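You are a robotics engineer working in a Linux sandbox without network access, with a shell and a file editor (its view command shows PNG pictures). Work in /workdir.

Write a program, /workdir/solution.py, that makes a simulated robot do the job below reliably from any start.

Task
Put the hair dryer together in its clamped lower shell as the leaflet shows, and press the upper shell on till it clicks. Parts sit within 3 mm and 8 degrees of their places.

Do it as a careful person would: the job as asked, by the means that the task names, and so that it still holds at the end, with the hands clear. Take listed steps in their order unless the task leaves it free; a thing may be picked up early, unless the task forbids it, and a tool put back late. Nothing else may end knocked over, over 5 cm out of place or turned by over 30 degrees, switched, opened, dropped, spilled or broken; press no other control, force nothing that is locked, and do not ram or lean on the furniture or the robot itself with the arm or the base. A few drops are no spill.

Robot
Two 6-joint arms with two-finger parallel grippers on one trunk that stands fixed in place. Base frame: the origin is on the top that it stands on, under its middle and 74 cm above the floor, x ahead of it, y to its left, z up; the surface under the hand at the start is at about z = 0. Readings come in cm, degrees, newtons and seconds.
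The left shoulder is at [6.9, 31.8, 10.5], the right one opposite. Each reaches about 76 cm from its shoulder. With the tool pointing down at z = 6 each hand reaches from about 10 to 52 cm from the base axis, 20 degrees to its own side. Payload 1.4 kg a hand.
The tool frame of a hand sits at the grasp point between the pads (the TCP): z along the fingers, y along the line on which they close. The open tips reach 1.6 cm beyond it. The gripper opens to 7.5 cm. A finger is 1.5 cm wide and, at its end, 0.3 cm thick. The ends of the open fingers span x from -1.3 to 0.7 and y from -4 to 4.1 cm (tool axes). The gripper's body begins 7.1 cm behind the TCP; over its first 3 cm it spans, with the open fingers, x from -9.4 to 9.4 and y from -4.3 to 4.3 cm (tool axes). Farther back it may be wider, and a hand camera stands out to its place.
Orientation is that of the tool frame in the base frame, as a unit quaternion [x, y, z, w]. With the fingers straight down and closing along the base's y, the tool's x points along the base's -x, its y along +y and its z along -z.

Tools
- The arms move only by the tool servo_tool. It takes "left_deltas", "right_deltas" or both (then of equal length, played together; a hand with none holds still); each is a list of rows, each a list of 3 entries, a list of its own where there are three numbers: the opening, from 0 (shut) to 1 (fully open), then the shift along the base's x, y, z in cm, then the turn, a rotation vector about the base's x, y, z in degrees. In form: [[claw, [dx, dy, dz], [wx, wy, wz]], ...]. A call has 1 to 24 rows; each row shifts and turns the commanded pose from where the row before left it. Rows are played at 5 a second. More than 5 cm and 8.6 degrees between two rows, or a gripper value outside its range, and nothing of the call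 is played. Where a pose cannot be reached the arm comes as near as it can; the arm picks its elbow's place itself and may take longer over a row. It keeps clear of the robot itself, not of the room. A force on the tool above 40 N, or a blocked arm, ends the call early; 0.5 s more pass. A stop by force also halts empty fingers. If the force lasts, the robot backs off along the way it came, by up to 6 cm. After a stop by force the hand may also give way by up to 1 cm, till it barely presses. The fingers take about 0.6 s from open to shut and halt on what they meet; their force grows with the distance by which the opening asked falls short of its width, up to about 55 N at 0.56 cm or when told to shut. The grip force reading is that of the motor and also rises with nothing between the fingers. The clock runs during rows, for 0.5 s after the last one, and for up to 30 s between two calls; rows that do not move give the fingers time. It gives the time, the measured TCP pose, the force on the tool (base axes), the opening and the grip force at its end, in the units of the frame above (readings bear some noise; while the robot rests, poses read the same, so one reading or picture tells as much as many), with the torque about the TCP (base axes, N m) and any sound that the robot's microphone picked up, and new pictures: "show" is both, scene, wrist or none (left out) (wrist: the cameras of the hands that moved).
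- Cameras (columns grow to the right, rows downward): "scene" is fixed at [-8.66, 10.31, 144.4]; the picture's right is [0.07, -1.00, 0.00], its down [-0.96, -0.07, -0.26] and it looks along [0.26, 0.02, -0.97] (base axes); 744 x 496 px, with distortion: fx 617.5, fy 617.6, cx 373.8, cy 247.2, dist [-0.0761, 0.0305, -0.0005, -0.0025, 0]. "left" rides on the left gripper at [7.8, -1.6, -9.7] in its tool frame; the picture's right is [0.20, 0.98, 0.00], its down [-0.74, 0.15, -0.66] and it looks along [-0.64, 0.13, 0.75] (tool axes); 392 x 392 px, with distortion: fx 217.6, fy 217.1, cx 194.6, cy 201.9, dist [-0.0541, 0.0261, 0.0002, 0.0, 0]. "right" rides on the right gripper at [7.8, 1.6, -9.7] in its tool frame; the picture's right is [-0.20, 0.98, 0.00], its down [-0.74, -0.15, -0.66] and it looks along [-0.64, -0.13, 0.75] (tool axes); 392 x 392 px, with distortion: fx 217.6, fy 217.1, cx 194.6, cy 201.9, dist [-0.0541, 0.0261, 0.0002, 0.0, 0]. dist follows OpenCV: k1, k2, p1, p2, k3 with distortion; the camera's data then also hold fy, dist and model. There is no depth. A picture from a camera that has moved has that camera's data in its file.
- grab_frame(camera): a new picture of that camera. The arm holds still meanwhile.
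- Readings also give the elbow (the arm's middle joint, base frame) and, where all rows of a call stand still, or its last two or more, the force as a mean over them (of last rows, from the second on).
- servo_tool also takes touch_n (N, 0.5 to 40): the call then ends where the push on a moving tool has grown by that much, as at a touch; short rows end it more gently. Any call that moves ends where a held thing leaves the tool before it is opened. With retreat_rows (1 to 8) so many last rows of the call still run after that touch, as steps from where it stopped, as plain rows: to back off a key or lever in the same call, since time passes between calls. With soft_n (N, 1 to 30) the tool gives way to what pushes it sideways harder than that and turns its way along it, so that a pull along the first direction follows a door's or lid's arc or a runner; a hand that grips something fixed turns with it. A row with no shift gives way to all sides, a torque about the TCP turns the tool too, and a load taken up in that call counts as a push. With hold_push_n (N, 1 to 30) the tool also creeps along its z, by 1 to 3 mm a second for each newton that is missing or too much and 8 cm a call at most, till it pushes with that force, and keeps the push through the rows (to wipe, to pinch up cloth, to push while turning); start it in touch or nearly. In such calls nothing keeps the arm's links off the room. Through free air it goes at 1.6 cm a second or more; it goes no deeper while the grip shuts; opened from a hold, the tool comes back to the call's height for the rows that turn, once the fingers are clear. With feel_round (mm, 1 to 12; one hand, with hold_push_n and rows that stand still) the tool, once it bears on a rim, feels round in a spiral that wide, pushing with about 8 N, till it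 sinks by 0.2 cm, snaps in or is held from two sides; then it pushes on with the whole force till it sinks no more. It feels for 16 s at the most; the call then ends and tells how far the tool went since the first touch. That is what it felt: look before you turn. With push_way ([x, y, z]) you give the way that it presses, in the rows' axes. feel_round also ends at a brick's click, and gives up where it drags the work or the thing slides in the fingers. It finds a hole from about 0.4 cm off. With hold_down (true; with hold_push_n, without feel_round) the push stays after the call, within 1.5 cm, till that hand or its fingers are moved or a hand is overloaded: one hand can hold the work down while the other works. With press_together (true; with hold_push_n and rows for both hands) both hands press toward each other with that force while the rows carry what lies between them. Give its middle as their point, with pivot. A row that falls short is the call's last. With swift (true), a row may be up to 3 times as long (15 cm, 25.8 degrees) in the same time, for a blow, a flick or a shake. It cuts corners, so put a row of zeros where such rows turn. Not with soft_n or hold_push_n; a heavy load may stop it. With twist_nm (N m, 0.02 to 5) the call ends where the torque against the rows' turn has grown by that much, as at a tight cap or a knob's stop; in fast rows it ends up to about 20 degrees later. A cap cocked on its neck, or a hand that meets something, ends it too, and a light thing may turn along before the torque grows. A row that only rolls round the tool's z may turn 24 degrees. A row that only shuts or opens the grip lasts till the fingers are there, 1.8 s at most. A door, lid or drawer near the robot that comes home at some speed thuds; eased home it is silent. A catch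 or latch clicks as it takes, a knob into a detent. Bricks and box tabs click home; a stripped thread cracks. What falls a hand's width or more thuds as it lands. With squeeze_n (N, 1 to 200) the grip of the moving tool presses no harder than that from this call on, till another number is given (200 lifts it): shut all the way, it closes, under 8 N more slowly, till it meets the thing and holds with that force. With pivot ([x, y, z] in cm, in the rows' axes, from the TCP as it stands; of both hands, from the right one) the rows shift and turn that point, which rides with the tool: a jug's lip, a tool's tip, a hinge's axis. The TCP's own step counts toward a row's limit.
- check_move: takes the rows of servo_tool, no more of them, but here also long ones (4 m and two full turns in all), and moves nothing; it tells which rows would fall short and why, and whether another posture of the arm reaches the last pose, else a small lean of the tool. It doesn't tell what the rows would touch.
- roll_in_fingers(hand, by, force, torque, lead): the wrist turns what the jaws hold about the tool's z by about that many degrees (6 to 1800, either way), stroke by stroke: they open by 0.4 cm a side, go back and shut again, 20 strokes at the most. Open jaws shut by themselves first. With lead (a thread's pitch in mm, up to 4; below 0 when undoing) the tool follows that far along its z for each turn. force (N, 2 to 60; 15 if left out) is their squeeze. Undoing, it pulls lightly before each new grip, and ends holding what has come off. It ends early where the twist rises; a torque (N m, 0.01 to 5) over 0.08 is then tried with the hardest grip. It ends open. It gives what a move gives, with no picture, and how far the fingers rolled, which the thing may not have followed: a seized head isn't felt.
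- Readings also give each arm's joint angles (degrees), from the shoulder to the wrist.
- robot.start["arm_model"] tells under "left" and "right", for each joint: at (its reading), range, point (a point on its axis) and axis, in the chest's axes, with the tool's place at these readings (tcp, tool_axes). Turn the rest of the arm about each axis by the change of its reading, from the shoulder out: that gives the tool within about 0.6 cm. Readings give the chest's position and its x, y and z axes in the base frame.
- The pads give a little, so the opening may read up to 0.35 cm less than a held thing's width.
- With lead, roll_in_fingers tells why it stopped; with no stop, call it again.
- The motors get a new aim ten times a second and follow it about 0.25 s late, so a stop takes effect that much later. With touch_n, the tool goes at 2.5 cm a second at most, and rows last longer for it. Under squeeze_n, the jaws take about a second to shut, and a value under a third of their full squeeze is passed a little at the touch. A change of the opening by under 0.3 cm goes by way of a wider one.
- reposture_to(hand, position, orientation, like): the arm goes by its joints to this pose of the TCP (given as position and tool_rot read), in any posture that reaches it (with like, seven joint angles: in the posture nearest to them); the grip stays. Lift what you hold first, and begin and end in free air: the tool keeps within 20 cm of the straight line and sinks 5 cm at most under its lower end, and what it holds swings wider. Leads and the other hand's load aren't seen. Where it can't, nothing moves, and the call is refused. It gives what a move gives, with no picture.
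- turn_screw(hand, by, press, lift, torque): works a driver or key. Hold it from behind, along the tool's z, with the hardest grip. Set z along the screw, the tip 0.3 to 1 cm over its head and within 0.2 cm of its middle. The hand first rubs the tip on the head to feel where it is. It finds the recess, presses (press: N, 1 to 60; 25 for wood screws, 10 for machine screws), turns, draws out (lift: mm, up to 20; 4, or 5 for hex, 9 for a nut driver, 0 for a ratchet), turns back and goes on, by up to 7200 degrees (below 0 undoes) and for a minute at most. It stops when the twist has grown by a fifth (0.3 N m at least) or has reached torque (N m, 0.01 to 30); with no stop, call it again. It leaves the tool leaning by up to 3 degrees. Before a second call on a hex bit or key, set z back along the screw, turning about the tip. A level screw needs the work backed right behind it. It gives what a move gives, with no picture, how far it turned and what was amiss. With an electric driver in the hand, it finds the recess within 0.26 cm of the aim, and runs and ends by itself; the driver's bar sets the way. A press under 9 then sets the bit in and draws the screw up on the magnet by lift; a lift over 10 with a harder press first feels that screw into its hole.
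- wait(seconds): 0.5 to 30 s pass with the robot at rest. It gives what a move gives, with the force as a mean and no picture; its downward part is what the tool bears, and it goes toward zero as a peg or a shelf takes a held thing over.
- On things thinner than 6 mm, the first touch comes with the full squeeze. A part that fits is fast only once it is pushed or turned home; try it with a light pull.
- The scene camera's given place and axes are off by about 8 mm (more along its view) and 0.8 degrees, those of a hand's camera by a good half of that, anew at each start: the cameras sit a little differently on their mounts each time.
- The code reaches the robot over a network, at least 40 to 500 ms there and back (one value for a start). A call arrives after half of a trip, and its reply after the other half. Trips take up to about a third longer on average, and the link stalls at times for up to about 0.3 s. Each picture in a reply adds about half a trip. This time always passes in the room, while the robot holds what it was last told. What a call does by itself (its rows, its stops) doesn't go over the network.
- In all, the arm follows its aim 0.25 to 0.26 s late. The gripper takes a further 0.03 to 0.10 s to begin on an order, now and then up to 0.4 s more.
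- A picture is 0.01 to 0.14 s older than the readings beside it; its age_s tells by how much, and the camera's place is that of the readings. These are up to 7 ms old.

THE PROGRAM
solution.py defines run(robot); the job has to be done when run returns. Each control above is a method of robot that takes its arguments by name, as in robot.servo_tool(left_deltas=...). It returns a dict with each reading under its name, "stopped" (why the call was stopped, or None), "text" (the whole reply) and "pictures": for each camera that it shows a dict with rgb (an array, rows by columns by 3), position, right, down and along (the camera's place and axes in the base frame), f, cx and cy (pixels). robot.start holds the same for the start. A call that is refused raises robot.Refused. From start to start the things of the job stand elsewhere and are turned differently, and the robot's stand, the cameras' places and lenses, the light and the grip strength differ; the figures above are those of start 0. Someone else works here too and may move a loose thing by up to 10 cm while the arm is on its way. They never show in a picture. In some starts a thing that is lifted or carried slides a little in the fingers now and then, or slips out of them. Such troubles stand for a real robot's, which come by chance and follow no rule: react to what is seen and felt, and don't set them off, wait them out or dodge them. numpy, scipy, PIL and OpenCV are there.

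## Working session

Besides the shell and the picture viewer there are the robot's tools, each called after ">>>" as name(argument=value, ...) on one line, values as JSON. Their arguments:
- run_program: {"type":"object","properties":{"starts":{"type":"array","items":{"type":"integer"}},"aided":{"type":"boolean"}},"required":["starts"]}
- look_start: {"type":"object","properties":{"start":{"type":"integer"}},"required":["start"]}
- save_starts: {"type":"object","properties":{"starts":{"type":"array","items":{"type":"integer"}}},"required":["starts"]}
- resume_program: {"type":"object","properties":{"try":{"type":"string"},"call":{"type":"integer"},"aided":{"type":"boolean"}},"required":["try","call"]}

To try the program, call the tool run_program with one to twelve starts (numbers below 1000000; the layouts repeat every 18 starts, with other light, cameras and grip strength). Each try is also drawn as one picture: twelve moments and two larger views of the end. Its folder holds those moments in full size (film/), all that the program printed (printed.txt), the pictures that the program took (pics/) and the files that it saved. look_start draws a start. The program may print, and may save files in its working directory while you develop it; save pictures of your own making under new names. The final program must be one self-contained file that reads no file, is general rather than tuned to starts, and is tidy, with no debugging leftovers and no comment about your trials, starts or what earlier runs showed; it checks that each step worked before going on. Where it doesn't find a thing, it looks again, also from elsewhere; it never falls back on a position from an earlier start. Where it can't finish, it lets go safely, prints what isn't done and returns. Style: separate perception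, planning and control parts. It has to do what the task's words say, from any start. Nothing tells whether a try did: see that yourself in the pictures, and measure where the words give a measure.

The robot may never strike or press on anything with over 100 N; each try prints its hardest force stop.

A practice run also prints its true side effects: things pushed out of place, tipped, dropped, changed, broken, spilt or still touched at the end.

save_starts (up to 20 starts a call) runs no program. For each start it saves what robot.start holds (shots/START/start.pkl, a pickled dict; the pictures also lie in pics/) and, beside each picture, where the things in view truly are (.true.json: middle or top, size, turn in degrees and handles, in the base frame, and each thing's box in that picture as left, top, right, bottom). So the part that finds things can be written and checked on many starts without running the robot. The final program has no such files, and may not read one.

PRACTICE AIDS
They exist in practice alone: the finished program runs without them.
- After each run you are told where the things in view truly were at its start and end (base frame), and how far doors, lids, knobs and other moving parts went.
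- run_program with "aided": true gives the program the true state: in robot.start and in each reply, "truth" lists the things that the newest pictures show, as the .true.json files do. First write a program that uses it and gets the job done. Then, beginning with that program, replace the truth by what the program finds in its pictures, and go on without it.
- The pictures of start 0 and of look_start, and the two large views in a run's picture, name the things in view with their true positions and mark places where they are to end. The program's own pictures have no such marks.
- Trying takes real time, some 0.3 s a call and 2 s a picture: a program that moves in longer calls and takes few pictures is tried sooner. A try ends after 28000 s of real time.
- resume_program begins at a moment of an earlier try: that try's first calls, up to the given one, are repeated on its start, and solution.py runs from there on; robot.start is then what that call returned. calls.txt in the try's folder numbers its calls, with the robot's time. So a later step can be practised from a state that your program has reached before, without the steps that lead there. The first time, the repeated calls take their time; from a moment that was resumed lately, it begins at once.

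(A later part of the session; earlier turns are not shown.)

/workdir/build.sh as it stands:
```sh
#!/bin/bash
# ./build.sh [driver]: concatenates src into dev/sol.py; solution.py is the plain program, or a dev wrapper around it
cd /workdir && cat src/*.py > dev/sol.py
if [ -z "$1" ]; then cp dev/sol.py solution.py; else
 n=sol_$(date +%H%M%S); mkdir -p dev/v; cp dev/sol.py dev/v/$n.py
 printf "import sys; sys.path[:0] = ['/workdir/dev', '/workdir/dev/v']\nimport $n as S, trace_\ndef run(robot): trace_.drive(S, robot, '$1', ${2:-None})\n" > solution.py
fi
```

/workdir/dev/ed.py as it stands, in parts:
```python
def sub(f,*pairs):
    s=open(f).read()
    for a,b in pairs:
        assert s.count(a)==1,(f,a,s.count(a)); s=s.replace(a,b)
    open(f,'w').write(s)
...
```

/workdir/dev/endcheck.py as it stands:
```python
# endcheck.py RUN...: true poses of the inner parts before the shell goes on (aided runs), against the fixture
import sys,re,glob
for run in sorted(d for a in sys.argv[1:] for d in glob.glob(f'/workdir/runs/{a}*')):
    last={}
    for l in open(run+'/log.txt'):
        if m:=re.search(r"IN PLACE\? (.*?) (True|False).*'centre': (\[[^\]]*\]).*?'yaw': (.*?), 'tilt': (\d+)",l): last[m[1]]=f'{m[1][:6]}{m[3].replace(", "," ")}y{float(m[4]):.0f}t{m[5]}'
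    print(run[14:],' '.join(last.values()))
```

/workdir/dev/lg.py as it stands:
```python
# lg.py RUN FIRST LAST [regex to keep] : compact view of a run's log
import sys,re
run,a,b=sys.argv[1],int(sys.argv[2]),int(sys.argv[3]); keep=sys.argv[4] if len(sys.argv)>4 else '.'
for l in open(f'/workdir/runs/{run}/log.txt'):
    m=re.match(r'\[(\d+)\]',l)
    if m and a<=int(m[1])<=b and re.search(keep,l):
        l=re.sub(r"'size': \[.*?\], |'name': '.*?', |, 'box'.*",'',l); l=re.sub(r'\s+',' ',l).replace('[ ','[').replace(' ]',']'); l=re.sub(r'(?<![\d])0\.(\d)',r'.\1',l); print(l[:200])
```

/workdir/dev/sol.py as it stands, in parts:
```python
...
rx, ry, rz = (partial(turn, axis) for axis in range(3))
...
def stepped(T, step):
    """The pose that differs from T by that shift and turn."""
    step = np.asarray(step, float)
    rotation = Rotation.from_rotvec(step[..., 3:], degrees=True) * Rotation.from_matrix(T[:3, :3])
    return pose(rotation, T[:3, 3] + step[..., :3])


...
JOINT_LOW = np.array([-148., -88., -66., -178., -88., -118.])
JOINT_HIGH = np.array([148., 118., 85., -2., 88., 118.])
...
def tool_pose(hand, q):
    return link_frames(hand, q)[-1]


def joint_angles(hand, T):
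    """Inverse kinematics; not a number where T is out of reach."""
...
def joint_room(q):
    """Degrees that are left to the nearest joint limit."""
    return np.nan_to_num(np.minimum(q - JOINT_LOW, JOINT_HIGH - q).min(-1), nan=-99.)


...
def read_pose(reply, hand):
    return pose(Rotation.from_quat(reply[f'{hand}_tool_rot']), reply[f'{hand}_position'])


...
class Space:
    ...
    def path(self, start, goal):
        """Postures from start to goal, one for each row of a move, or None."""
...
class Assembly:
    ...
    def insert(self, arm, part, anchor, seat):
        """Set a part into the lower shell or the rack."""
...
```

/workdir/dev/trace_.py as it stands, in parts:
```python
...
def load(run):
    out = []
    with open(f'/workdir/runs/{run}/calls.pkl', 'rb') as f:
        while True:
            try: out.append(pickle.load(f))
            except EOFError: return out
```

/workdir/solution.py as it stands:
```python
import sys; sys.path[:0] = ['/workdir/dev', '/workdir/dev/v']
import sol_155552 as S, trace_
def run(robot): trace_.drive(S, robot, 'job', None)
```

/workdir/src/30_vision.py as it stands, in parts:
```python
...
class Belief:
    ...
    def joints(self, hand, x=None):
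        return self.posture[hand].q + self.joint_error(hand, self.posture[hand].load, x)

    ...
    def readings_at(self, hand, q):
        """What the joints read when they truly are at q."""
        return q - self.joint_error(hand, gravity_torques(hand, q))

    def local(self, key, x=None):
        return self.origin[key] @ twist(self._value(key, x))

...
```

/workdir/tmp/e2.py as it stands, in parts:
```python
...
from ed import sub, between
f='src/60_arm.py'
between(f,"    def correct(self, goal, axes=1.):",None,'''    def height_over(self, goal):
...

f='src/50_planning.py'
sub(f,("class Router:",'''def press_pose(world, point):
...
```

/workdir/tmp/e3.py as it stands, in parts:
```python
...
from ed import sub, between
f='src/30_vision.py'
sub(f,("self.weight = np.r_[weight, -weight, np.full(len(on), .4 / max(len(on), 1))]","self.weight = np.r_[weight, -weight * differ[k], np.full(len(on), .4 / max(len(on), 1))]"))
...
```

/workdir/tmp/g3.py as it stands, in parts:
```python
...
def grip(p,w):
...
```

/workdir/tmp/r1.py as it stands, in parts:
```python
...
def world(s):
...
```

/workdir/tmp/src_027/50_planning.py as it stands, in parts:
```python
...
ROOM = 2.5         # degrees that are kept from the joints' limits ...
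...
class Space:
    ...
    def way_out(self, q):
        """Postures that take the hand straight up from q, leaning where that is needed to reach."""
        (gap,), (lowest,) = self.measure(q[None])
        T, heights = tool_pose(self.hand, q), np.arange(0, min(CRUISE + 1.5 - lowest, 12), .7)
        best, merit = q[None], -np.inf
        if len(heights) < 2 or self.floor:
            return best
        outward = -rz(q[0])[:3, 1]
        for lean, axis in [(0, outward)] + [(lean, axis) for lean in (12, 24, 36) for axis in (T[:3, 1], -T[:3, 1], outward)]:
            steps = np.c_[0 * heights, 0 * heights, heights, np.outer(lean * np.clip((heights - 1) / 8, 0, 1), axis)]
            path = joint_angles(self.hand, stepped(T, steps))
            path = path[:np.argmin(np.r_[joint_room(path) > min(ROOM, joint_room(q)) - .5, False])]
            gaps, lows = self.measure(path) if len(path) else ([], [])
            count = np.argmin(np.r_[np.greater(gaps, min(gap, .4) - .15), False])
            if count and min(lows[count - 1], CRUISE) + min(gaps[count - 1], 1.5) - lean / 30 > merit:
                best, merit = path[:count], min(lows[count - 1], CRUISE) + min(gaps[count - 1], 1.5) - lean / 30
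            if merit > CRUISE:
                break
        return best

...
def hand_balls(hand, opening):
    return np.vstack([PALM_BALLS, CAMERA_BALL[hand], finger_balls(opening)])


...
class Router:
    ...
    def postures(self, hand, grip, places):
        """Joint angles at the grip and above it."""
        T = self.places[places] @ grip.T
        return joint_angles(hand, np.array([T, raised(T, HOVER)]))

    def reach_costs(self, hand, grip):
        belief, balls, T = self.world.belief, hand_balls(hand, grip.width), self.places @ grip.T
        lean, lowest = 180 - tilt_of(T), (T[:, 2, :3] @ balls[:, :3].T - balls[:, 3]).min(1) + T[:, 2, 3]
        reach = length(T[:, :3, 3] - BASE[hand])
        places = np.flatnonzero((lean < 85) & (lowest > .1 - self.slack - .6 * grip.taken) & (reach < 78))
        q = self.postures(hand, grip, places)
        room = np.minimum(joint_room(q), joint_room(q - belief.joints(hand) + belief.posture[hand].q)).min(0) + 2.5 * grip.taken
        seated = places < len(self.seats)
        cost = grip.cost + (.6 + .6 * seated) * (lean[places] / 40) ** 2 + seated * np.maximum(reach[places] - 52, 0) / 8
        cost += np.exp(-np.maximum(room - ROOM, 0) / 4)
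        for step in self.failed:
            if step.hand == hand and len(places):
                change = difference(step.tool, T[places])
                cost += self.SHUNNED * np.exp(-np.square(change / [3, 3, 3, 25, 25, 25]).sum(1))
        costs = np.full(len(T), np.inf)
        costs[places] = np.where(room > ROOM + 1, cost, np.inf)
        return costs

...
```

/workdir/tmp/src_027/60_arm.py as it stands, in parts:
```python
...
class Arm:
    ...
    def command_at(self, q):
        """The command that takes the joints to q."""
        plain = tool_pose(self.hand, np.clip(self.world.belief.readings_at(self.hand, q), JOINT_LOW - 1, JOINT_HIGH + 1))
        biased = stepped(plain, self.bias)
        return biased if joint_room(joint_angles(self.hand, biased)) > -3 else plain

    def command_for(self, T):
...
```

```bash
cd /workdir; cat > tmp/f1.py <<'EOF'
import sys,glob; sys.path.insert(0,'dev')
import sol as S, trace_, numpy as np
for run in sys.argv[1:]:
    C=trace_.load(run); cmd={h:S.read_pose(C[0][2],h) for h in S.HANDS}; ok=[]
    for n,(name,kw,r) in enumerate(C):
        if name!='servo_tool': continue
        h='left' if 'left_deltas' in kw else 'right'; rooms=[]; js=[]
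        for row in kw[h+'_deltas']:
            cmd[h]=S.stepped(cmd[h],row[1]+row[2]); q=S.joint_angles(h,cmd[h]); rooms.append(S.joint_room(q)); js.append(np.minimum(q-S.JOINT_LOW,S.JOINT_HIGH-q).argmin())
        if 'out of reach' in r['text']:
            print(run,n,np.round(rooms,1),js[int(np.argmin(rooms))],[l[:260] for l in r['text'].splitlines() if 'out of reach' in l]); cmd[h]=S.read_pose(r,h)
        elif r['stopped']: cmd[h]=S.read_pose(r,h)
        elif min(rooms)<0: ok.append((n,round(min(rooms),1),int(js[int(np.argmin(rooms))]),int(np.argmin(rooms)),len(rooms)))
    print(run,'tolerated',ok[:25])
    del C
EOF
python tmp/f1.py 027_start60 027_start52 027_start34 027_start57 027_start62 2>&1 | cut -c1-700
```

```text
027_start60 563 [ 5.2  4.6  3.9  3.3  2.7  2.1  1.5  0.8  0.2 -0.4  0.   0.8  1.5  3.9  3.9] 3 ['right hand out of reach, approached as far as the arm can: row 10 (row 10: joint 4 at its end (1 is at the shoulder); short by 0.3 cm and 4.0 degrees)']
027_start60 570 [ 1.7  1.9  2.   2.2  2.4  2.6  2.7  2.9  3.1  3.3  3.5  1.5 -0.5 -0.   0.7  1.5  3.9  3.9] 3 ['right hand out of reach, approached as far as the arm can: row 13 (row 13: joint 4 at its end (1 is at the shoulder); short by 0.5 cm and 2.0 degrees)']
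027_start60 577 [ 9.1  8.   6.8  5.7  4.6  3.4  1.5 -0.5 -0.1  0.6  1.3  3.7  3.7] 3 ['right hand out of reach, approached as far as the arm can: row 8 (row 8: joint 4 at its end (1 is at the shoulder); short by 0.5 cm and 2.0 degrees)']
027_start60 584 [ 2.2  2.3  2.5  2.7  2.8  3.   3.1  3.3  3.5  3.6  1.7 -0.3  0.5  1.3  3.7  3.7] 3 ['right hand out of reach, approached as far as the arm can: row 12 (row 12: joint 4 at its end (1 is at the shoulder); short by 0.7 cm and 2.0 degrees)']
027_start60 592 [ 2.6  2.6  2.7  2.7  2.8  2.9  2.9  3.   3.   3.1  3.1  3.2  3.3  3.3  3.4  3.5  1.5 -0.5 -0.1  0.7  1.4  3.8  3.8] 3 ['right hand out of reach, approached as far as the arm can: row 18 (row 18: joint 4 at its end (1 is at the shoulder); short by 0.7 cm and 2.0 degrees)']
027_start60 599 [ 5.   4.9  4.7  4.6  4.4  4.3  4.1  4.   3.9  3.7  1.8 -0.2  0.2  1.1  1.8  4.2  4.2] 3 ['right hand out of reach, approached as far as the arm can: row 12 (row 12: joint 4 at its end (1 is at the shoulder); short by 0.3 cm and 1.0 degrees)']
027_start60 tolerated []
027_start52 tolerated []
027_start34 tolerated []
027_start57 tolerated [(39, np.float64(-1.7), 2, 7, 8)]
027_start62 tolerated []
```

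```bash
cd /workdir; python - <<'EOF'
import sys; sys.path.insert(0,'dev')
from ed import sub
sub('src/60_arm.py',('''        """The command that takes the joints to q."""
        plain = tool_pose(self.hand, np.clip(self.world.belief.readings_at(self.hand, q), JOINT_LOW - 1, JOINT_HIGH + 1))
        biased = stepped(plain, self.bias)
        return biased if joint_room(joint_angles(self.hand, biased)) > -3 else plain
''','''        """The command that takes the joints to q, with as much of the bias as their limits allow."""
        plain = tool_pose(self.hand, np.clip(self.world.belief.readings_at(self.hand, q), JOINT_LOW + .5, JOINT_HIGH - .5))
        biased = stepped(plain, np.outer(np.linspace(1, 0, 6), self.bias))
        return biased[np.argmax(joint_room(joint_angles(self.hand, biased)) > .4)]
'''))
sub('src/30_vision.py',('''    def local(self, key, x=None):
''','''    def room(self, hand, q):
        """Degrees that the joints at q, and their readings, have left to the nearest limit."""
        return np.minimum(joint_room(q), joint_room(q - self.joints(hand) + self.posture[hand].q))

    def local(self, key, x=None):
'''))
sub('src/50_planning.py',('''        belief, balls, T = self.world.belief, hand_balls(hand, grip.width), self.places @ grip.T
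''','''        balls, T = hand_balls(hand, grip.width), self.places @ grip.T
'''),('''        q = self.postures(hand, grip, places)
        room = np.minimum(joint_room(q), joint_room(q - belief.joints(hand) + belief.posture[hand].q)).min(0) + 2.5 * grip.taken
''','''        room = self.world.belief.room(hand, self.postures(hand, grip, places)).min(0) + 2.5 * grip.taken
'''),('''        outward = -rz(q[0])[:3, 1]
''','''        outward, room = -rz(q[0])[:3, 1], partial(self.world.belief.room, self.hand)
'''),('np.r_[joint_room(path) > min(ROOM, joint_room(q)) - .5, False]','np.r_[room(path) > min(ROOM, room(q)) - .5, False]'))
EOF
./build.sh job
```

```text
(no output)
```

>>> run_program(starts=[60,34], aided=true)

```text
start 60: the program ran to its end; ended at 924 s after 706 calls; force stops 0; side effects: none; picture: runs/028_start60/film.png
truly, at the start (base frame, cm): nozzle grille middle [31.5, 39.0, 3.0], turned -90.0 degrees; lint filter middle [32.5, 44.0, 4.1], turned -90.0 degrees; intake grille middle [32.5, 49.0, 4.1], turned -90.0 degrees; heater coil middle [32.6, 26.6, 3.2], turned 177.0 degrees; fan motor middle [44.7, 56.8, 3.6], turned 40.0 degrees; cool-air button middle [32.4, -36.4, 1.6], turned -142.0 degrees; heat switch middle [18.3, 21.6, 1.6], turned -144.0 degrees; speed switch middle [27.5, -34.2, 1.6], turned -160.0 degrees; capacitor middle [37.9, 7.6, 1.1], turned -71.0 degrees; cord sleeve middle [15.8, -29.0, 1.2], turned 107.0 degrees; upper dryer shell middle [51.7, -19.1, 2.2], turned -4.0 degrees; clean sled middle [30.0, 91.0, 1.6], turned -90.0 degrees; taped drive lid middle [42.1, 87.0, 2.5], turned -90.0 degrees
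truly, at the end (base frame, cm): cool-air button middle [34.9, 19.4, 5.5], turned 90.0 degrees; heat switch middle [32.6, 19.4, 5.5], turned 90.0 degrees; speed switch middle [30.3, 19.5, 5.5], turned -90.0 degrees; cord sleeve middle [24.2, 19.4, 5.2], turned -90.0 degrees; upper dryer shell middle [34.1, 23.1, 7.2], turned -90.0 degrees; leaflet middle [61.4, 19.3, 13.3], turned -89.0 degrees
   [684] heard: snap
The hair dryer is assembled and its upper shell has clicked home.
calls 706 cpu 142 s robot time 924.5 MB 258

start 34: the program ran to its end; ended at 1078 s after 766 calls; force stops 0; side effects: none; picture: runs/028_start34/film.png
truly, at the start (base frame, cm): nozzle grille middle [26.5, 34.0, 3.0], turned -90.0 degrees; lint filter middle [27.5, 39.0, 4.1], turned -90.0 degrees; intake grille middle [27.5, 44.0, 4.1], turned -90.0 degrees; heater coil middle [23.5, 23.8, 3.2], turned -132.0 degrees; fan motor middle [16.5, 48.6, 3.6], turned 1.0 degrees; cool-air button middle [18.9, -27.6, 1.6], turned 151.0 degrees; heat switch middle [22.7, 3.0, 1.6], turned -21.0 degrees; speed switch middle [23.1, -38.3, 1.6], turned 140.0 degrees; capacitor middle [40.8, 4.7, 1.1], turned -28.0 degrees; upper dryer shell middle [35.1, -20.5, 2.2], turned -90.0 degrees; leaflet middle [56.8, 11.8, 13.3], turned -87.0 degrees
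truly, at the end (base frame, cm): cool-air button middle [29.9, 14.4, 5.5], turned -90.0 degrees; heat switch middle [27.6, 14.3, 5.5], turned 90.0 degrees; speed switch middle [25.3, 14.3, 5.5], turned -90.0 degrees; cord sleeve middle [19.3, 14.5, 5.2], turned -91.0 degrees; upper dryer shell middle [29.2, 18.1, 7.2], turned -91.0 degrees; leaflet middle [56.8, 11.8, 13.3], turned -87.0 degrees
   [31] STOPPED stopped in row 8 (left hand): the held thing left the tool; the commanded pose is now the measured one
heater coil: stopped in row 8 (left hand): the held thing left the tool; the commanded pose is now the measured one
   [48] STOPPED stopped in row 10 (left hand): the held thing left the tool; the commanded pose is now the measured one
heater coil: stopped in row 10 (left hand): the held thing left the tool; the commanded pose is now the measured one
   [761] heard: snap
The hair dryer is assembled and its upper shell has clicked home.
calls 766 cpu 193 s robot time 1078.0 MB 274
```

```bash
cd /workdir; python dev/endcheck.py 028 | cut -c1-250; python dev/lg.py 028_start34 17 75 | grep -v "line_up\|lower \[" | cut -c1-210 | head -70; grep -c . runs/028_start34/log.txt; grep -E "SETBACK" runs/028_*/log.txt
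```

```text
028_start34 heater[35.5 22.5 5.1]y-90t109 fan mo[35.5 15.1 5.1]y-90t7 nozzle[35.5 26.3 5.1]y-90t4 lint f[35.5 11.4 5.1]y-90t3 intake[35.5 10.0 5.1]y-90t2 cool-a[29.9 14.4 5.5]y-90t0 heat s[27.6 14.4 5.5]y90t0 speed [25.3 14.4 5.5]y-90t0 capaci[22.8 1
028_start60 heater[40.5 27.5 5.2]y-90t2 fan mo[40.5 20.2 5.1]y-90t7 nozzle[40.5 31.3 5.1]y-90t4 lint f[40.5 16.4 5.1]y-90t3 intake[40.5 15.0 5.2]y-90t2 cool-a[34.9 19.4 5.5]y90t0 heat s[32.6 19.4 5.5]y90t0 speed [30.3 19.5 5.5]y-90t0 capaci[27.8 19.4
[19] track 19 lower shell q.92 c.84 e.67 n662 d[-.1 -.21 -.07 -.23 .21 .07] 
[19] track 19 rack q.91 c.95 e.59 n375 d[-.1 -.09 -.12 -.18 .31 0.] 
[19] recognise heater coil [19] q.90 at [23.72 23.92 3.19] y-42 err [.22 .12 -.01] y0 (t0) 1s 
[21] track 21 lower shell q.95 c.88 e.70 n873 d[-.29 -.17 -.08 -.4 .51 .02] 
[21] track 21 rack q1.19 c.96 e1.00 n61 d[.02 .05 -.02 .01 -.05 .07] 
[21] track 19 heater coil q.89 c.56 e.51 n608 d[.01 -.03 -.03 .36 -.77 .09] at [23.63 23.76 3.18] y-42 err [.13 -.04 -.02] y0 (t0) 
[21] recognise heater coil [19, 21] q.91 at [23.63 23.76 3.18] y-42 err [.13 -.04 -.02] y0 (t0) 1s 
[21] ROUTE heater coil left lean0 w5.4 to [36. 22.] .1 (0s) 
[21] PICK left heater coil t None 
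[23] settle [-.11 .16 .15 -.11 0. .02] F [1.1 .7 1.8] o 7.5 
[24] track 24 lower shell q.92 c.84 e.68 n664 d[-.05 -.02 .05 -.1 .19 .06] 
[24] track 24 rack q1.09 c.97 e.83 n445 d[.06 -.02 -.04 -.04 .29 -.02] 
[24] track 24 heater coil q.83 c.59 e.42 n473 d[.04 0. 0. -.03 -.24 -.22] at [23.78 23.68 3.17] y-42 err [.28 -.12 -.03] y-0 (t0) 
[25] settle [-.02 .11 .25 .05 -.06 .1] F [2.8 -1.1 1.5] o 7.5 
[26] settle [0. .07 .19 -0. -.17 0.] F [.3 .1 1.5] o 7.5 
[27] track 27 lower shell q.90 c.82 e.67 n642 d[-.02 -.04 .04 -.05 .05 -.02] 
[27] track 27 rack q1.13 c.98 e.87 n386 d[.03 -.02 -.01 -.01 .12 0.] 
[27] track 27 heater coil q.83 c.63 e.39 n520 d[-0. -0. .01 -0. -.06 -.13] at [23.82 23.66 3.17] y-42 err [.32 -.14 -.03] y-0 (t0) 
[28] settle [.03 .05 .14 -.02 -.35 .09] F [-.8 .3 .7] o 7.5 
[29] settle [.04 .06 .04 .07 -.14 .07] F [-.6 1.6 .4] o 7.5 
[30] opening left .00 -> 5.33 grip 34.8 
[31] SETBACK stopped in row 8 (left hand): the held thing left the tool; the commanded pose is now the measured one 
[31] RECOVER t 96.2 
[33] FIND heater coil t 98.9 
[35] track 35 lower shell q.91 c.81 e.68 n609 d[.21 .07 .11 .02 -.29 .15] 
[35] track 35 rack q1.09 c.96 e.83 n592 d[-.04 .01 .02 .03 .07 .1] 
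[35] recognise heater coil [35] q.83 at [24.14 24.09 3.19] y-42 err [.34 -.11 -.01] y-0 (t3) 1s 
[37] track 37 lower shell q.98 c.84 e.76 n1260 d[.26 -.01 .23 -.24 -.43 .1] 
[37] track 37 rack q1.07 c.94 e.81 n366 d[.01 -.01 -.05 -.11 .03 -.01] 
[37] track 35 heater coil q.84 c.59 e.43 n407 d[-.01 -.04 -.01 -.41 -.14 .09] at [24.33 24.11 3.2] y-42 err [.53 -.09 -0.] y-0 (t3) 
[37] recognise heater coil [35, 37] q.92 at [24.33 24.11 3.2] y-42 err [.53 -.09 -0.] y-0 (t3) 1s 
[37] ROUTE heater coil left lean10 w5.4 to [36. 22.] 1.3 (0s) 
[37] PICK left heater coil t None 
[39] settle [-.12 .08 .13 .24 .17 -.3] F [-.2 -1. .4] o 7.52 
[40] track 40 lower shell q.90 c.85 e.64 n618 d[.03 -.1 .05 -.15 -.03 -.01] 
[40] track 40 rack q1.12 c.96 e.87 n396 d[0. -0. -.01 -0. .09 .03] 
[40] track 40 heater coil q.81 c.60 e.40 n512 d[-.11 -.02 -.02 -.39 .2 .12] at [24.21 24.08 3.18] y-42 err [.41 -.12 -.02] y-0 (t3) 
[41] settle [-.01 .09 .31 .23 -.29 -.23] F [1.2 -.7 1.2] o 7.52 
[42] settle [.02 .04 .2 .09 -.34 -.32] F [.6 .4 1.5] o 7.52 
[43] track 43 lower shell q.91 c.85 e.66 n590 d[-.01 -.05 -.01 -.04 .02 -.04] 
[43] track 43 rack q1.11 c.97 e.86 n387 d[.01 0. .02 .02 .02 -.01] 
[43] track 43 heater coil q.74 c.56 e.35 n557 d[-0. -0. .01 -.17 -.01 .01] at [24.21 24.08 3.19] y-42 err [.41 -.12 -.01] y-0 (t3) 
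[44] settle [.01 .01 .04 .03 -.31 -.23] F [-.4 -1.2 1.9] o 7.52 
[45] opening left .00 -> 5.33 grip 34.3 
[47] track 47 lower shell q.93 c.85 e.68 n573 d[.09 -.01 .07 -.05 -.12 .06] 
[47] track 47 rack q1.11 c.97 e.86 n383 d[0. .02 .04 .04 -.03 .01] 
[47] track 47 heater coil q.75 c.61 e.34 n612 d[-.01 .02 .05 -.73 -.46 .25] at [23.93 24.15 6.14] y-42 err [.43 -.15 .04] y-0 (t2) loc [.07 .01 -.14 .17 -.65 -.29] 
[47] ROUTE heater coil left lean9 w5.4 to [36. 22.] .1 (0s) 
[47] INSERT left heater coil lower shell t None 
[48] SETBACK stopped in row 10 (left hand): the held thing left the tool; the commanded pose is now the measured one 
[48] RECOVER t 126.1 
[50] FIND heater coil t 128.8 
[52] track 52 lower shell q.95 c.85 e.71 n893 d[.04 -.13 .05 -.2 -.06 -.03] 
[52] track 52 rack q1.05 c.95 e.78 n392 d[-.04 .01 .01 -.02 .06 .05] 
[52] recognise heater coil [52] q.00 11s 
[54] track 54 lower shell q.93 c.87 e.67 n748 d[-.07 -.06 -.04 -.04 .09 -.11] 
[54] recognise heater coil [52, 54] q.89 at [12.57 15.25 2.64] y90 err [.37 .05 .04] y7 (t160) 6s 
[54] ROUTE heater coil left lean10 w5.4 to [10. 65.] > left lean0 w5.4 to [36. 22.] 5.0 (2s) 
[54] PICK left heater coil t None 
[56] settle [-.02 -.07 .31 -.41 .26 -.01] F [.8 -.3 1.3] o 7.52 
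[57] settle [-.07 .02 .03 -.22 .4 .1] F [.4 .3 .6] o 7.52 
[58] track 58 lower shell q.91 c.89 e.63 n607 d[-.11 -.21 .03 -.23 .07 -.01] 
[58] track 58 heater coil q.83 c.71 e.35 n485 d[-.14 -.24 .03 -.41 .34 .5] at [12.31 15.08 2.65] y92 err [.11 -.12 .05] y9 (t160) 
[59] settle [.16 -.04 .06 -.39 -.22 -.13] F [.8 -.1 1.1] o 7.52 
[60] settle [-.01 -.05 0. -.24 -.08 -.15] F [1. .3 .6] o 7.52 
[61] track 61 lower shell q.84 c.85 e.56 n555 d[-.04 -.11 -.03 -.07 .05 -.08] 
[61] track 61 heater coil q.83 c.66 e.37 n554 d[-.01 .01 .03 .46 .03 -.03] at [12.28 15.11 2.68] y92 err [.08 -.09 .08] y9 (t160) 
[62] settle [-.05 -.08 .1 -.36 -.13 -.04] F [-.1 -.6 .5] o 7.52 
[63] settle [-.09 -.06 .07 -.15 -.23 -.04] F [.7 .7 .3] o 7.52 
[64] settle [-.08 -.04 .04 .04 -.1 -.06] F [.3 -.1 .6] o 7.52 
873
runs/028_start34/log.txt:[31] SETBACK stopped in row 8 (left hand): the held thing left the tool; the commanded pose is now the measured one
runs/028_start34/log.txt:[48] SETBACK stopped in row 10 (left hand): the held thing left the tool; the commanded pose is now the measured one
```

```bash
cd /workdir; sed -n 130,322p src/20_shapes.py
```

```text
def block(xs, ys, zs, round=False):
    limits = np.array([xs, ys, zs], float)
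    return Block(shift(*limits.mean(1)), abs(limits[:, 1] - limits[:, 0]) / 2, round)


def drum(radius, ys, z=0.):
    return block(around(radius), ys, around(radius, z), True)


@dataclass
class Pinch:
    """A way to hold a part: the fingers close along the y of T, and their tips stop one of `standoffs` short of it.
    They lean about that axis, which lies `corner` from the middle of their width."""
    T: np.ndarray
    width: float
    standoffs: tuple
    cost: float = 0.
    corner: float = 0.
    inside: bool = False     # one finger reaches into the part


@dataclass(eq=False)
class Thing:
    name: str
    mesh: Mesh
    blocks: list
    rests: list = field(default_factory=lambda: [shift()])   # the ways it can lie on the table, the usual one first
    seat: np.ndarray = None      # its place in the dryer
    entry: float = 0.            # how far above its place it first meets the lower shell
    pinches: tuple = ()
    props: list = field(default_factory=list)                # the ways it can lean on something
    brinks: list = field(default_factory=list)               # poses from which it settles into its usual rest
    reversible: bool = False     # it also fits turned by 180 degrees about z
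    round: bool = False          # it also fits rolled about y
    lookalike: bool = False      # it looks much the same when turned by 180 degrees about z, but does not fit so
    mimic: np.ndarray = None     # a turn between two of its rests that only its width tells
    clarity: float = .82         # how well its mesh agrees with a good picture of it
    sure: float = .85            # the quality of a fit that leaves no doubt

    def middle(self, T):
        return apply(T, self.mesh.middle)

    @cached_property
    def twins(self):
        """The turns that make no difference to the part, and what each costs."""
        yaw, roll = grid((0, 180)[:1 + self.reversible], np.arange(-180, 180, 10) if self.round else (0,)).T
        return rz(yaw) @ ry(roll), abs(roll) / 100 + self.round * yaw / 60

    def rest_near(self, T):
        """The way of lying on the table that is most like a pose."""
        axes = [1] if self.round else [0, 1, 2]
        return min(self.rests, key=lambda rest: round(length((rest - T)[2, axes]) / .7))

    def as_felt(self, grip, width, opening):
        """A grip and its width, put right by the opening at which the fingers have stopped."""
        if self.mimic is not None:
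            turned = min(self.mimic @ grip, inv(self.mimic) @ grip, key=lambda T: sum(self.rests)[2] @ T[:, 2])
            other = np.ptp(apply(inv(turned), self.mesh.vertices)[:, 1])
            if abs(other - PADS_GIVE - opening) < abs(width - PADS_GIVE - opening) - .05:
                return turned, other
        return grip, width

    def misfit(self, T):
        """Distance and angle between a pose in the dryer's frame and the part's place."""
        off = inv(self.seat) @ T
        ways = (off, off @ rz(180))[:1 + self.reversible]
        cosine = max(way[1, 1] if self.round else (np.trace(way) - 2) / 2 for way in ways)
        return length((T - self.seat)[:3, 3] * [1, 1, .75]), np.degrees(np.arccos(np.clip(cosine, -1, 1)))


def gripper_mesh(hand, opening):
    side = 1 if hand == 'left' else -1
    fingers = [loft([rectangle((back, front), (s * (opening / 2 + inner), s * (opening / 2 + outer)), z)
                     for z, back, front, inner, outer in FINGER], 'grey') for s in (-1, 1)]
    carriage = np.array([opening / 2 - 3.5, opening / 2 + 2.4])
    return Mesh(fingers, [box((-9.4, .9), around(4.3), (-10, -7.1), 'dark'),
                          box((-1.5, .7), side * carriage, (-7.2, -6.1), 'dark'),
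                          box((-9.4, -6.5), -side * carriage, (-7.2, -6.1), 'dark')])


AXIS_Z, BEDDED_Z, FLOOR_Z, PLATE_Z, TRAY_Z = 5.27, 5.18, 4.05, .6, .3
BARREL = [(-5.01, 4.01), (2.3, 4.01), (4.95, 3.05), (6.5, 2.98), (11.1, 2.98)]
NOZZLE = [(11.1, 2.98), (12.5, 2.98)]
HANDLE_END, HANDLE_HALF, HANDLE_WALL = -16.63, 1.8, .255
POCKETS = {'cool-air button': (-5.62, .755, 1.162), 'heat switch': (-7.93, .755, 1.162),
           'speed switch': (-10.24, .755, 1.162), 'capacitor': (-12.76, .61, .957)}
CLAMPS = [limits for s in (-1, 1) for limits in (((-14.02, -12.09), (s * 1.89, s * 3.17), (PLATE_Z, 4.45)),
                                                 ((s * 2.85, s * 4.15), (8.29, 9.99), (PLATE_Z, 3.99)))]
NESTS = [(10.5, -3.5, 2.17, 2.78, 1.68), (11.45, 5.93, 3., 2.1, 2.2)]
DISCS = {'nozzle grille': (shift(-1, -5, 3), 2.56, 11.845, 'metal'), 'lint filter': (shift(0, 0, 4.1), 3.6, -3.115, 'felt'),
         'intake grille': (shift(0, 5, 4.1), 3.6, -4.32, 'grey')}


def lower_shell():
    plate = (-17.55, 5.45), (-6.4, 13.6), (0, PLATE_Z)
    lower, inner = (180, 360), HANDLE_HALF - HANDLE_WALL
    ribs = [tube([(y - .1, r), (y + .1, r)], .33, 'metal', lower)
            for r, ys in ((3.65, (-4.7, -3.94, -3.5, -2.73, -2.195, 2.19)), (2.64, (5.345, 11.125, 11.47, 12.22)))
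            for y in ys]
    solids = [box(*plate, 'blue'), *moved(shift(z=AXIS_Z), tube(BARREL, .35, 'black', lower), *ribs),
              box((HANDLE_END, -3.8), around(inner), (3.75, FLOOR_Z), 'black'),
              box((HANDLE_END, HANDLE_END + HANDLE_WALL), around(.645), (FLOOR_Z, 4.65), 'black'),
              *(box(*clamp, 'orange') for clamp in CLAMPS)]
    for s in (-1, 1):
        solids += [box((HANDLE_END, -3.9), (s * inner, s * HANDLE_HALF), (3.75, AXIS_Z), 'black'),
                   box((HANDLE_END, HANDLE_END + HANDLE_WALL), (s * .645, s * inner), (FLOOR_Z, AXIS_Z), 'black'),
                   box(around(.1, -15.62), (s * .7, s * inner), (FLOOR_Z, 5.19), 'metal')]
    solids += [frame(x, 0, a, b, (FLOOR_Z, 4.7), .2, 'metal') for x, a, b in POCKETS.values()]
    blocks = [block(*plate), block(around(4.01), (-5.01, 3.6), (1.3, AXIS_Z)), block(around(3.), (3.6, 12.45), (2.3, AXIS_Z)),
              block((HANDLE_END, -4), around(HANDLE_HALF), (3.75, 4.7)), *(block(*clamp) for clamp in CLAMPS),
              block((HANDLE_END, -15.5), around(HANDLE_HALF), (3.75, AXIS_Z)),
              *(block((HANDLE_END, -4), (s * inner, s * HANDLE_HALF), (3.75, AXIS_Z)) for s in (-1, 1))]
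    return Thing('lower shell', Mesh(solids, moved(shift(z=AXIS_Z), tube(NOZZLE, .35, 'metal', lower))), blocks)


def rack():
    """A plate with three holders for the discs and two nests."""
    boxes = [((-5.5, 16.5), (-7.98, 10.45), (0, TRAY_Z)), (around(2.47, -1), around(.59, -5), (TRAY_Z, 1.8)),
             *((around(3.27), around(.59, y), (TRAY_Z, 2.2)) for y in (0, 5))]
    nests = [frame(x, y, a, b, (TRAY_Z, top), .25, 'blue') for x, y, a, b, top in NESTS]
    blocks = [block(*limits) for limits in boxes]
    blocks += [block(around(a + .25, x), around(b + .25, y), (TRAY_Z, top)) for x, y, a, b, top in NESTS]
    return Thing('rack', Mesh([box(*limits, 'blue') for limits in boxes] + nests), blocks)


def leaflet():
    """An A3 sheet that leans back from its lower edge, with the outlines of its ten pictures."""
    pictures = [[(1.5, 22.2), (6.6, 23.3), (8.5, 18), (3.2, 17)], [(9.8, 17.6), (17, 20.5), (17, 14.1), (10.8, 14.1)],
                [(17.5, 20), (22.8, 21.5), (24.6, 16.3), (19.2, 15.2)], [(27.4, 18.4), (33, 20.5), (33, 14.1), (28.5, 14.1)],
                [(33.5, 20), (38.8, 21.5), (40.6, 16.3), (35.2, 15.2)], [(1, 1), (16.9, 1), (15, 10.7), (1, 10.7)],
                [(17.5, 7), (23, 9.5), (24.8, 3.5), (19.3, 2.2)], [(25.4, 8.8), (31, 10.4), (32.6, 5), (27.2, 3.7)],
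                [(33.5, 2.4), (40.7, 2.4), (40.7, 10.8), (33.5, 10.8)]]
    sheet = (0, .3), around(21), (0, 29.7)
    prints = [loft([[(x, 21 - u, v) for u, v in corners] for x in (-.03, .02)], 'print') for corners in pictures]
    blocks = [block((0, 2), around(21), (0, 29.7)).placed(ry(27)), block((3, 19.3), around(21), (0, 5)),
              block((8, 14), around(21), (0, 15))]
    return Thing('leaflet', Mesh(moved(ry(27), box(*sheet, 'paper'), *prints), spacing=.6), blocks, clarity=.62)


def box_rests(low, high):
    """Lying on each of a box's faces, upright first."""
    corners = grid(*zip(low, high))
    return [shift(z=-apply(R, corners)[:, 2].min()) @ R for R in (rx(0), ry(90), ry(-90), rx(90), rx(-90), rx(180))]


def heater():
    fins = [solid for angle in (30, 90, 150) for solid in moved(ry(angle), box(around(2.6), around(2.7), around(.04), 'tan'))]
    turns = np.linspace(-3.5, 3.5, 85)
    angle = 2 * np.pi * turns - 1.57
    wire = [np.c_[(2.45 + out) * np.sin(angle), .689 * turns + along, (2.45 + out) * np.cos(angle)]
            for out, along in ((.12, 0), (0, .12), (-.12, 0), (0, -.12))]
    rests = [shift(z=2.6) @ ry(roll) for roll in range(0, 180, 30)] + [shift(z=2.7) @ rx(90)]
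    pinches = Pinch(shift(), 5.4, (.7,)), Pinch(rz(90), 5.2, (-.9,), 3)
    return Thing('heater coil', Mesh(fins + [loft(np.stack(wire, 1), 'wire')]), [drum(2.6, around(2.7))], rests,
                 shift(0, 8.235, BEDDED_Z), 1.3, pinches, reversible=True, round=True, clarity=.6, sure=.68)


def fan():
    mesh = Mesh([tube([(-2.01, 3.63), (2.01, 3.63)], .23, 'cream', sides=36), rod([(1.7, 1.35), (3.25, 1.35)], 'metal')],
                [rod([(-1.2, 3.1), (0, 3.1)], 'orange'), rod([(-1.85, 1.1), (1.7, 1.1)], 'orange'),
                 rod([(0, 3.2), (1.2, 3.2)], 'hollow'), tube([(-1.9, 3.37), (1.9, 3.37)], .03, 'hollow', sides=36)])
    rests = [shift(z=3.6), shift(z=2) @ rx(90), shift(z=3.3) @ rx(-90)]
    pinches = (Pinch(shift(), 4., (1.9,)), Pinch(shift(y=2.8) @ rz(90), 2.7, (-.35, -.7), 2),
               Pinch(shift(y=-1.3) @ rz(90), 7.2, (-.4,), 6))
    return Thing('fan motor', mesh, [drum(3.6, around(2)), drum(1.35, (2, 3.4))], rests, shift(0, -.04, BEDDED_Z), 1.5,
                 pinches, round=True, lookalike=True, clarity=.68)


def disc(name):
    _, radius, y, paint = DISCS[name]
    across = (Pinch(shift(y=-.1) @ rz(90), 2 * radius, (0.,), 1.5),
              *(Pinch(shift(y=-.1) @ rz(90), 2 * radius, (0.,), 3, corner) for corner in (-.6, .67)))
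    props = [shift(z=radius * np.sin(lean * DEG) + .2) @ rx(90 - lean) for lean in range(16, 90, 16)]
    return Thing(name, Mesh([rod([(-.2, radius), (.2, radius)], paint, 36)]), [drum(radius, around(.2))],
                 [shift(z=.2) @ rx(90)], shift(0, y, BEDDED_Z), 1.5, (Pinch(shift(), .4, (radius - 1.,)), *across), props,
                 reversible=True, round=True, sure=.78)


def switch(name, paint, round_knob=False):
    body, knob = (around(.7), around(1.1), around(.95)), (around(.35 + .07 * round_knob), around(.42), (.95, 2.15))
    cap = moved(rx(90), rod([(.95, .42), (2.15, .42)], paint, 16)) if round_knob else [box(*knob, paint)]
    standoffs = -.1, .05, .2, .35
    pinches = (Pinch(shift(z=1.55), .84, standoffs), Pinch(shift(z=1.55) @ rz(90), 2 * knob[0][1], standoffs, .1),
               Pinch(shift(), 2.2, (.5, -.3), 2.5), Pinch(rz(90), 1.4, (.1, -.4), 3))
    band = box(around(.71), around(1.11), (.6, .84), 'band')
    return Thing(name, Mesh([box(*body, paint), band, *cap], spacing=.15), [block(*body[:2], (-.95, 1.25)), block(*knob)],
                 box_rests((-.7, -1.1, -.95), (.7, 1.1, 2.15))[:5], shift(POCKETS[name][0], 0, FLOOR_Z + .95), .65, pinches,
                 reversible=True)


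def capacitor():
    body = around(.55), around(.9), around(1.05)
    return Thing('capacitor', Mesh([box(*body, 'amber')], spacing=.15), [block(*body)],
```

```bash
cd /workdir; ./build.sh; cp -r src tmp/src_029; python -c "import solution"; wc solution.py
```

```text
  2476  15446 129902 solution.py
```

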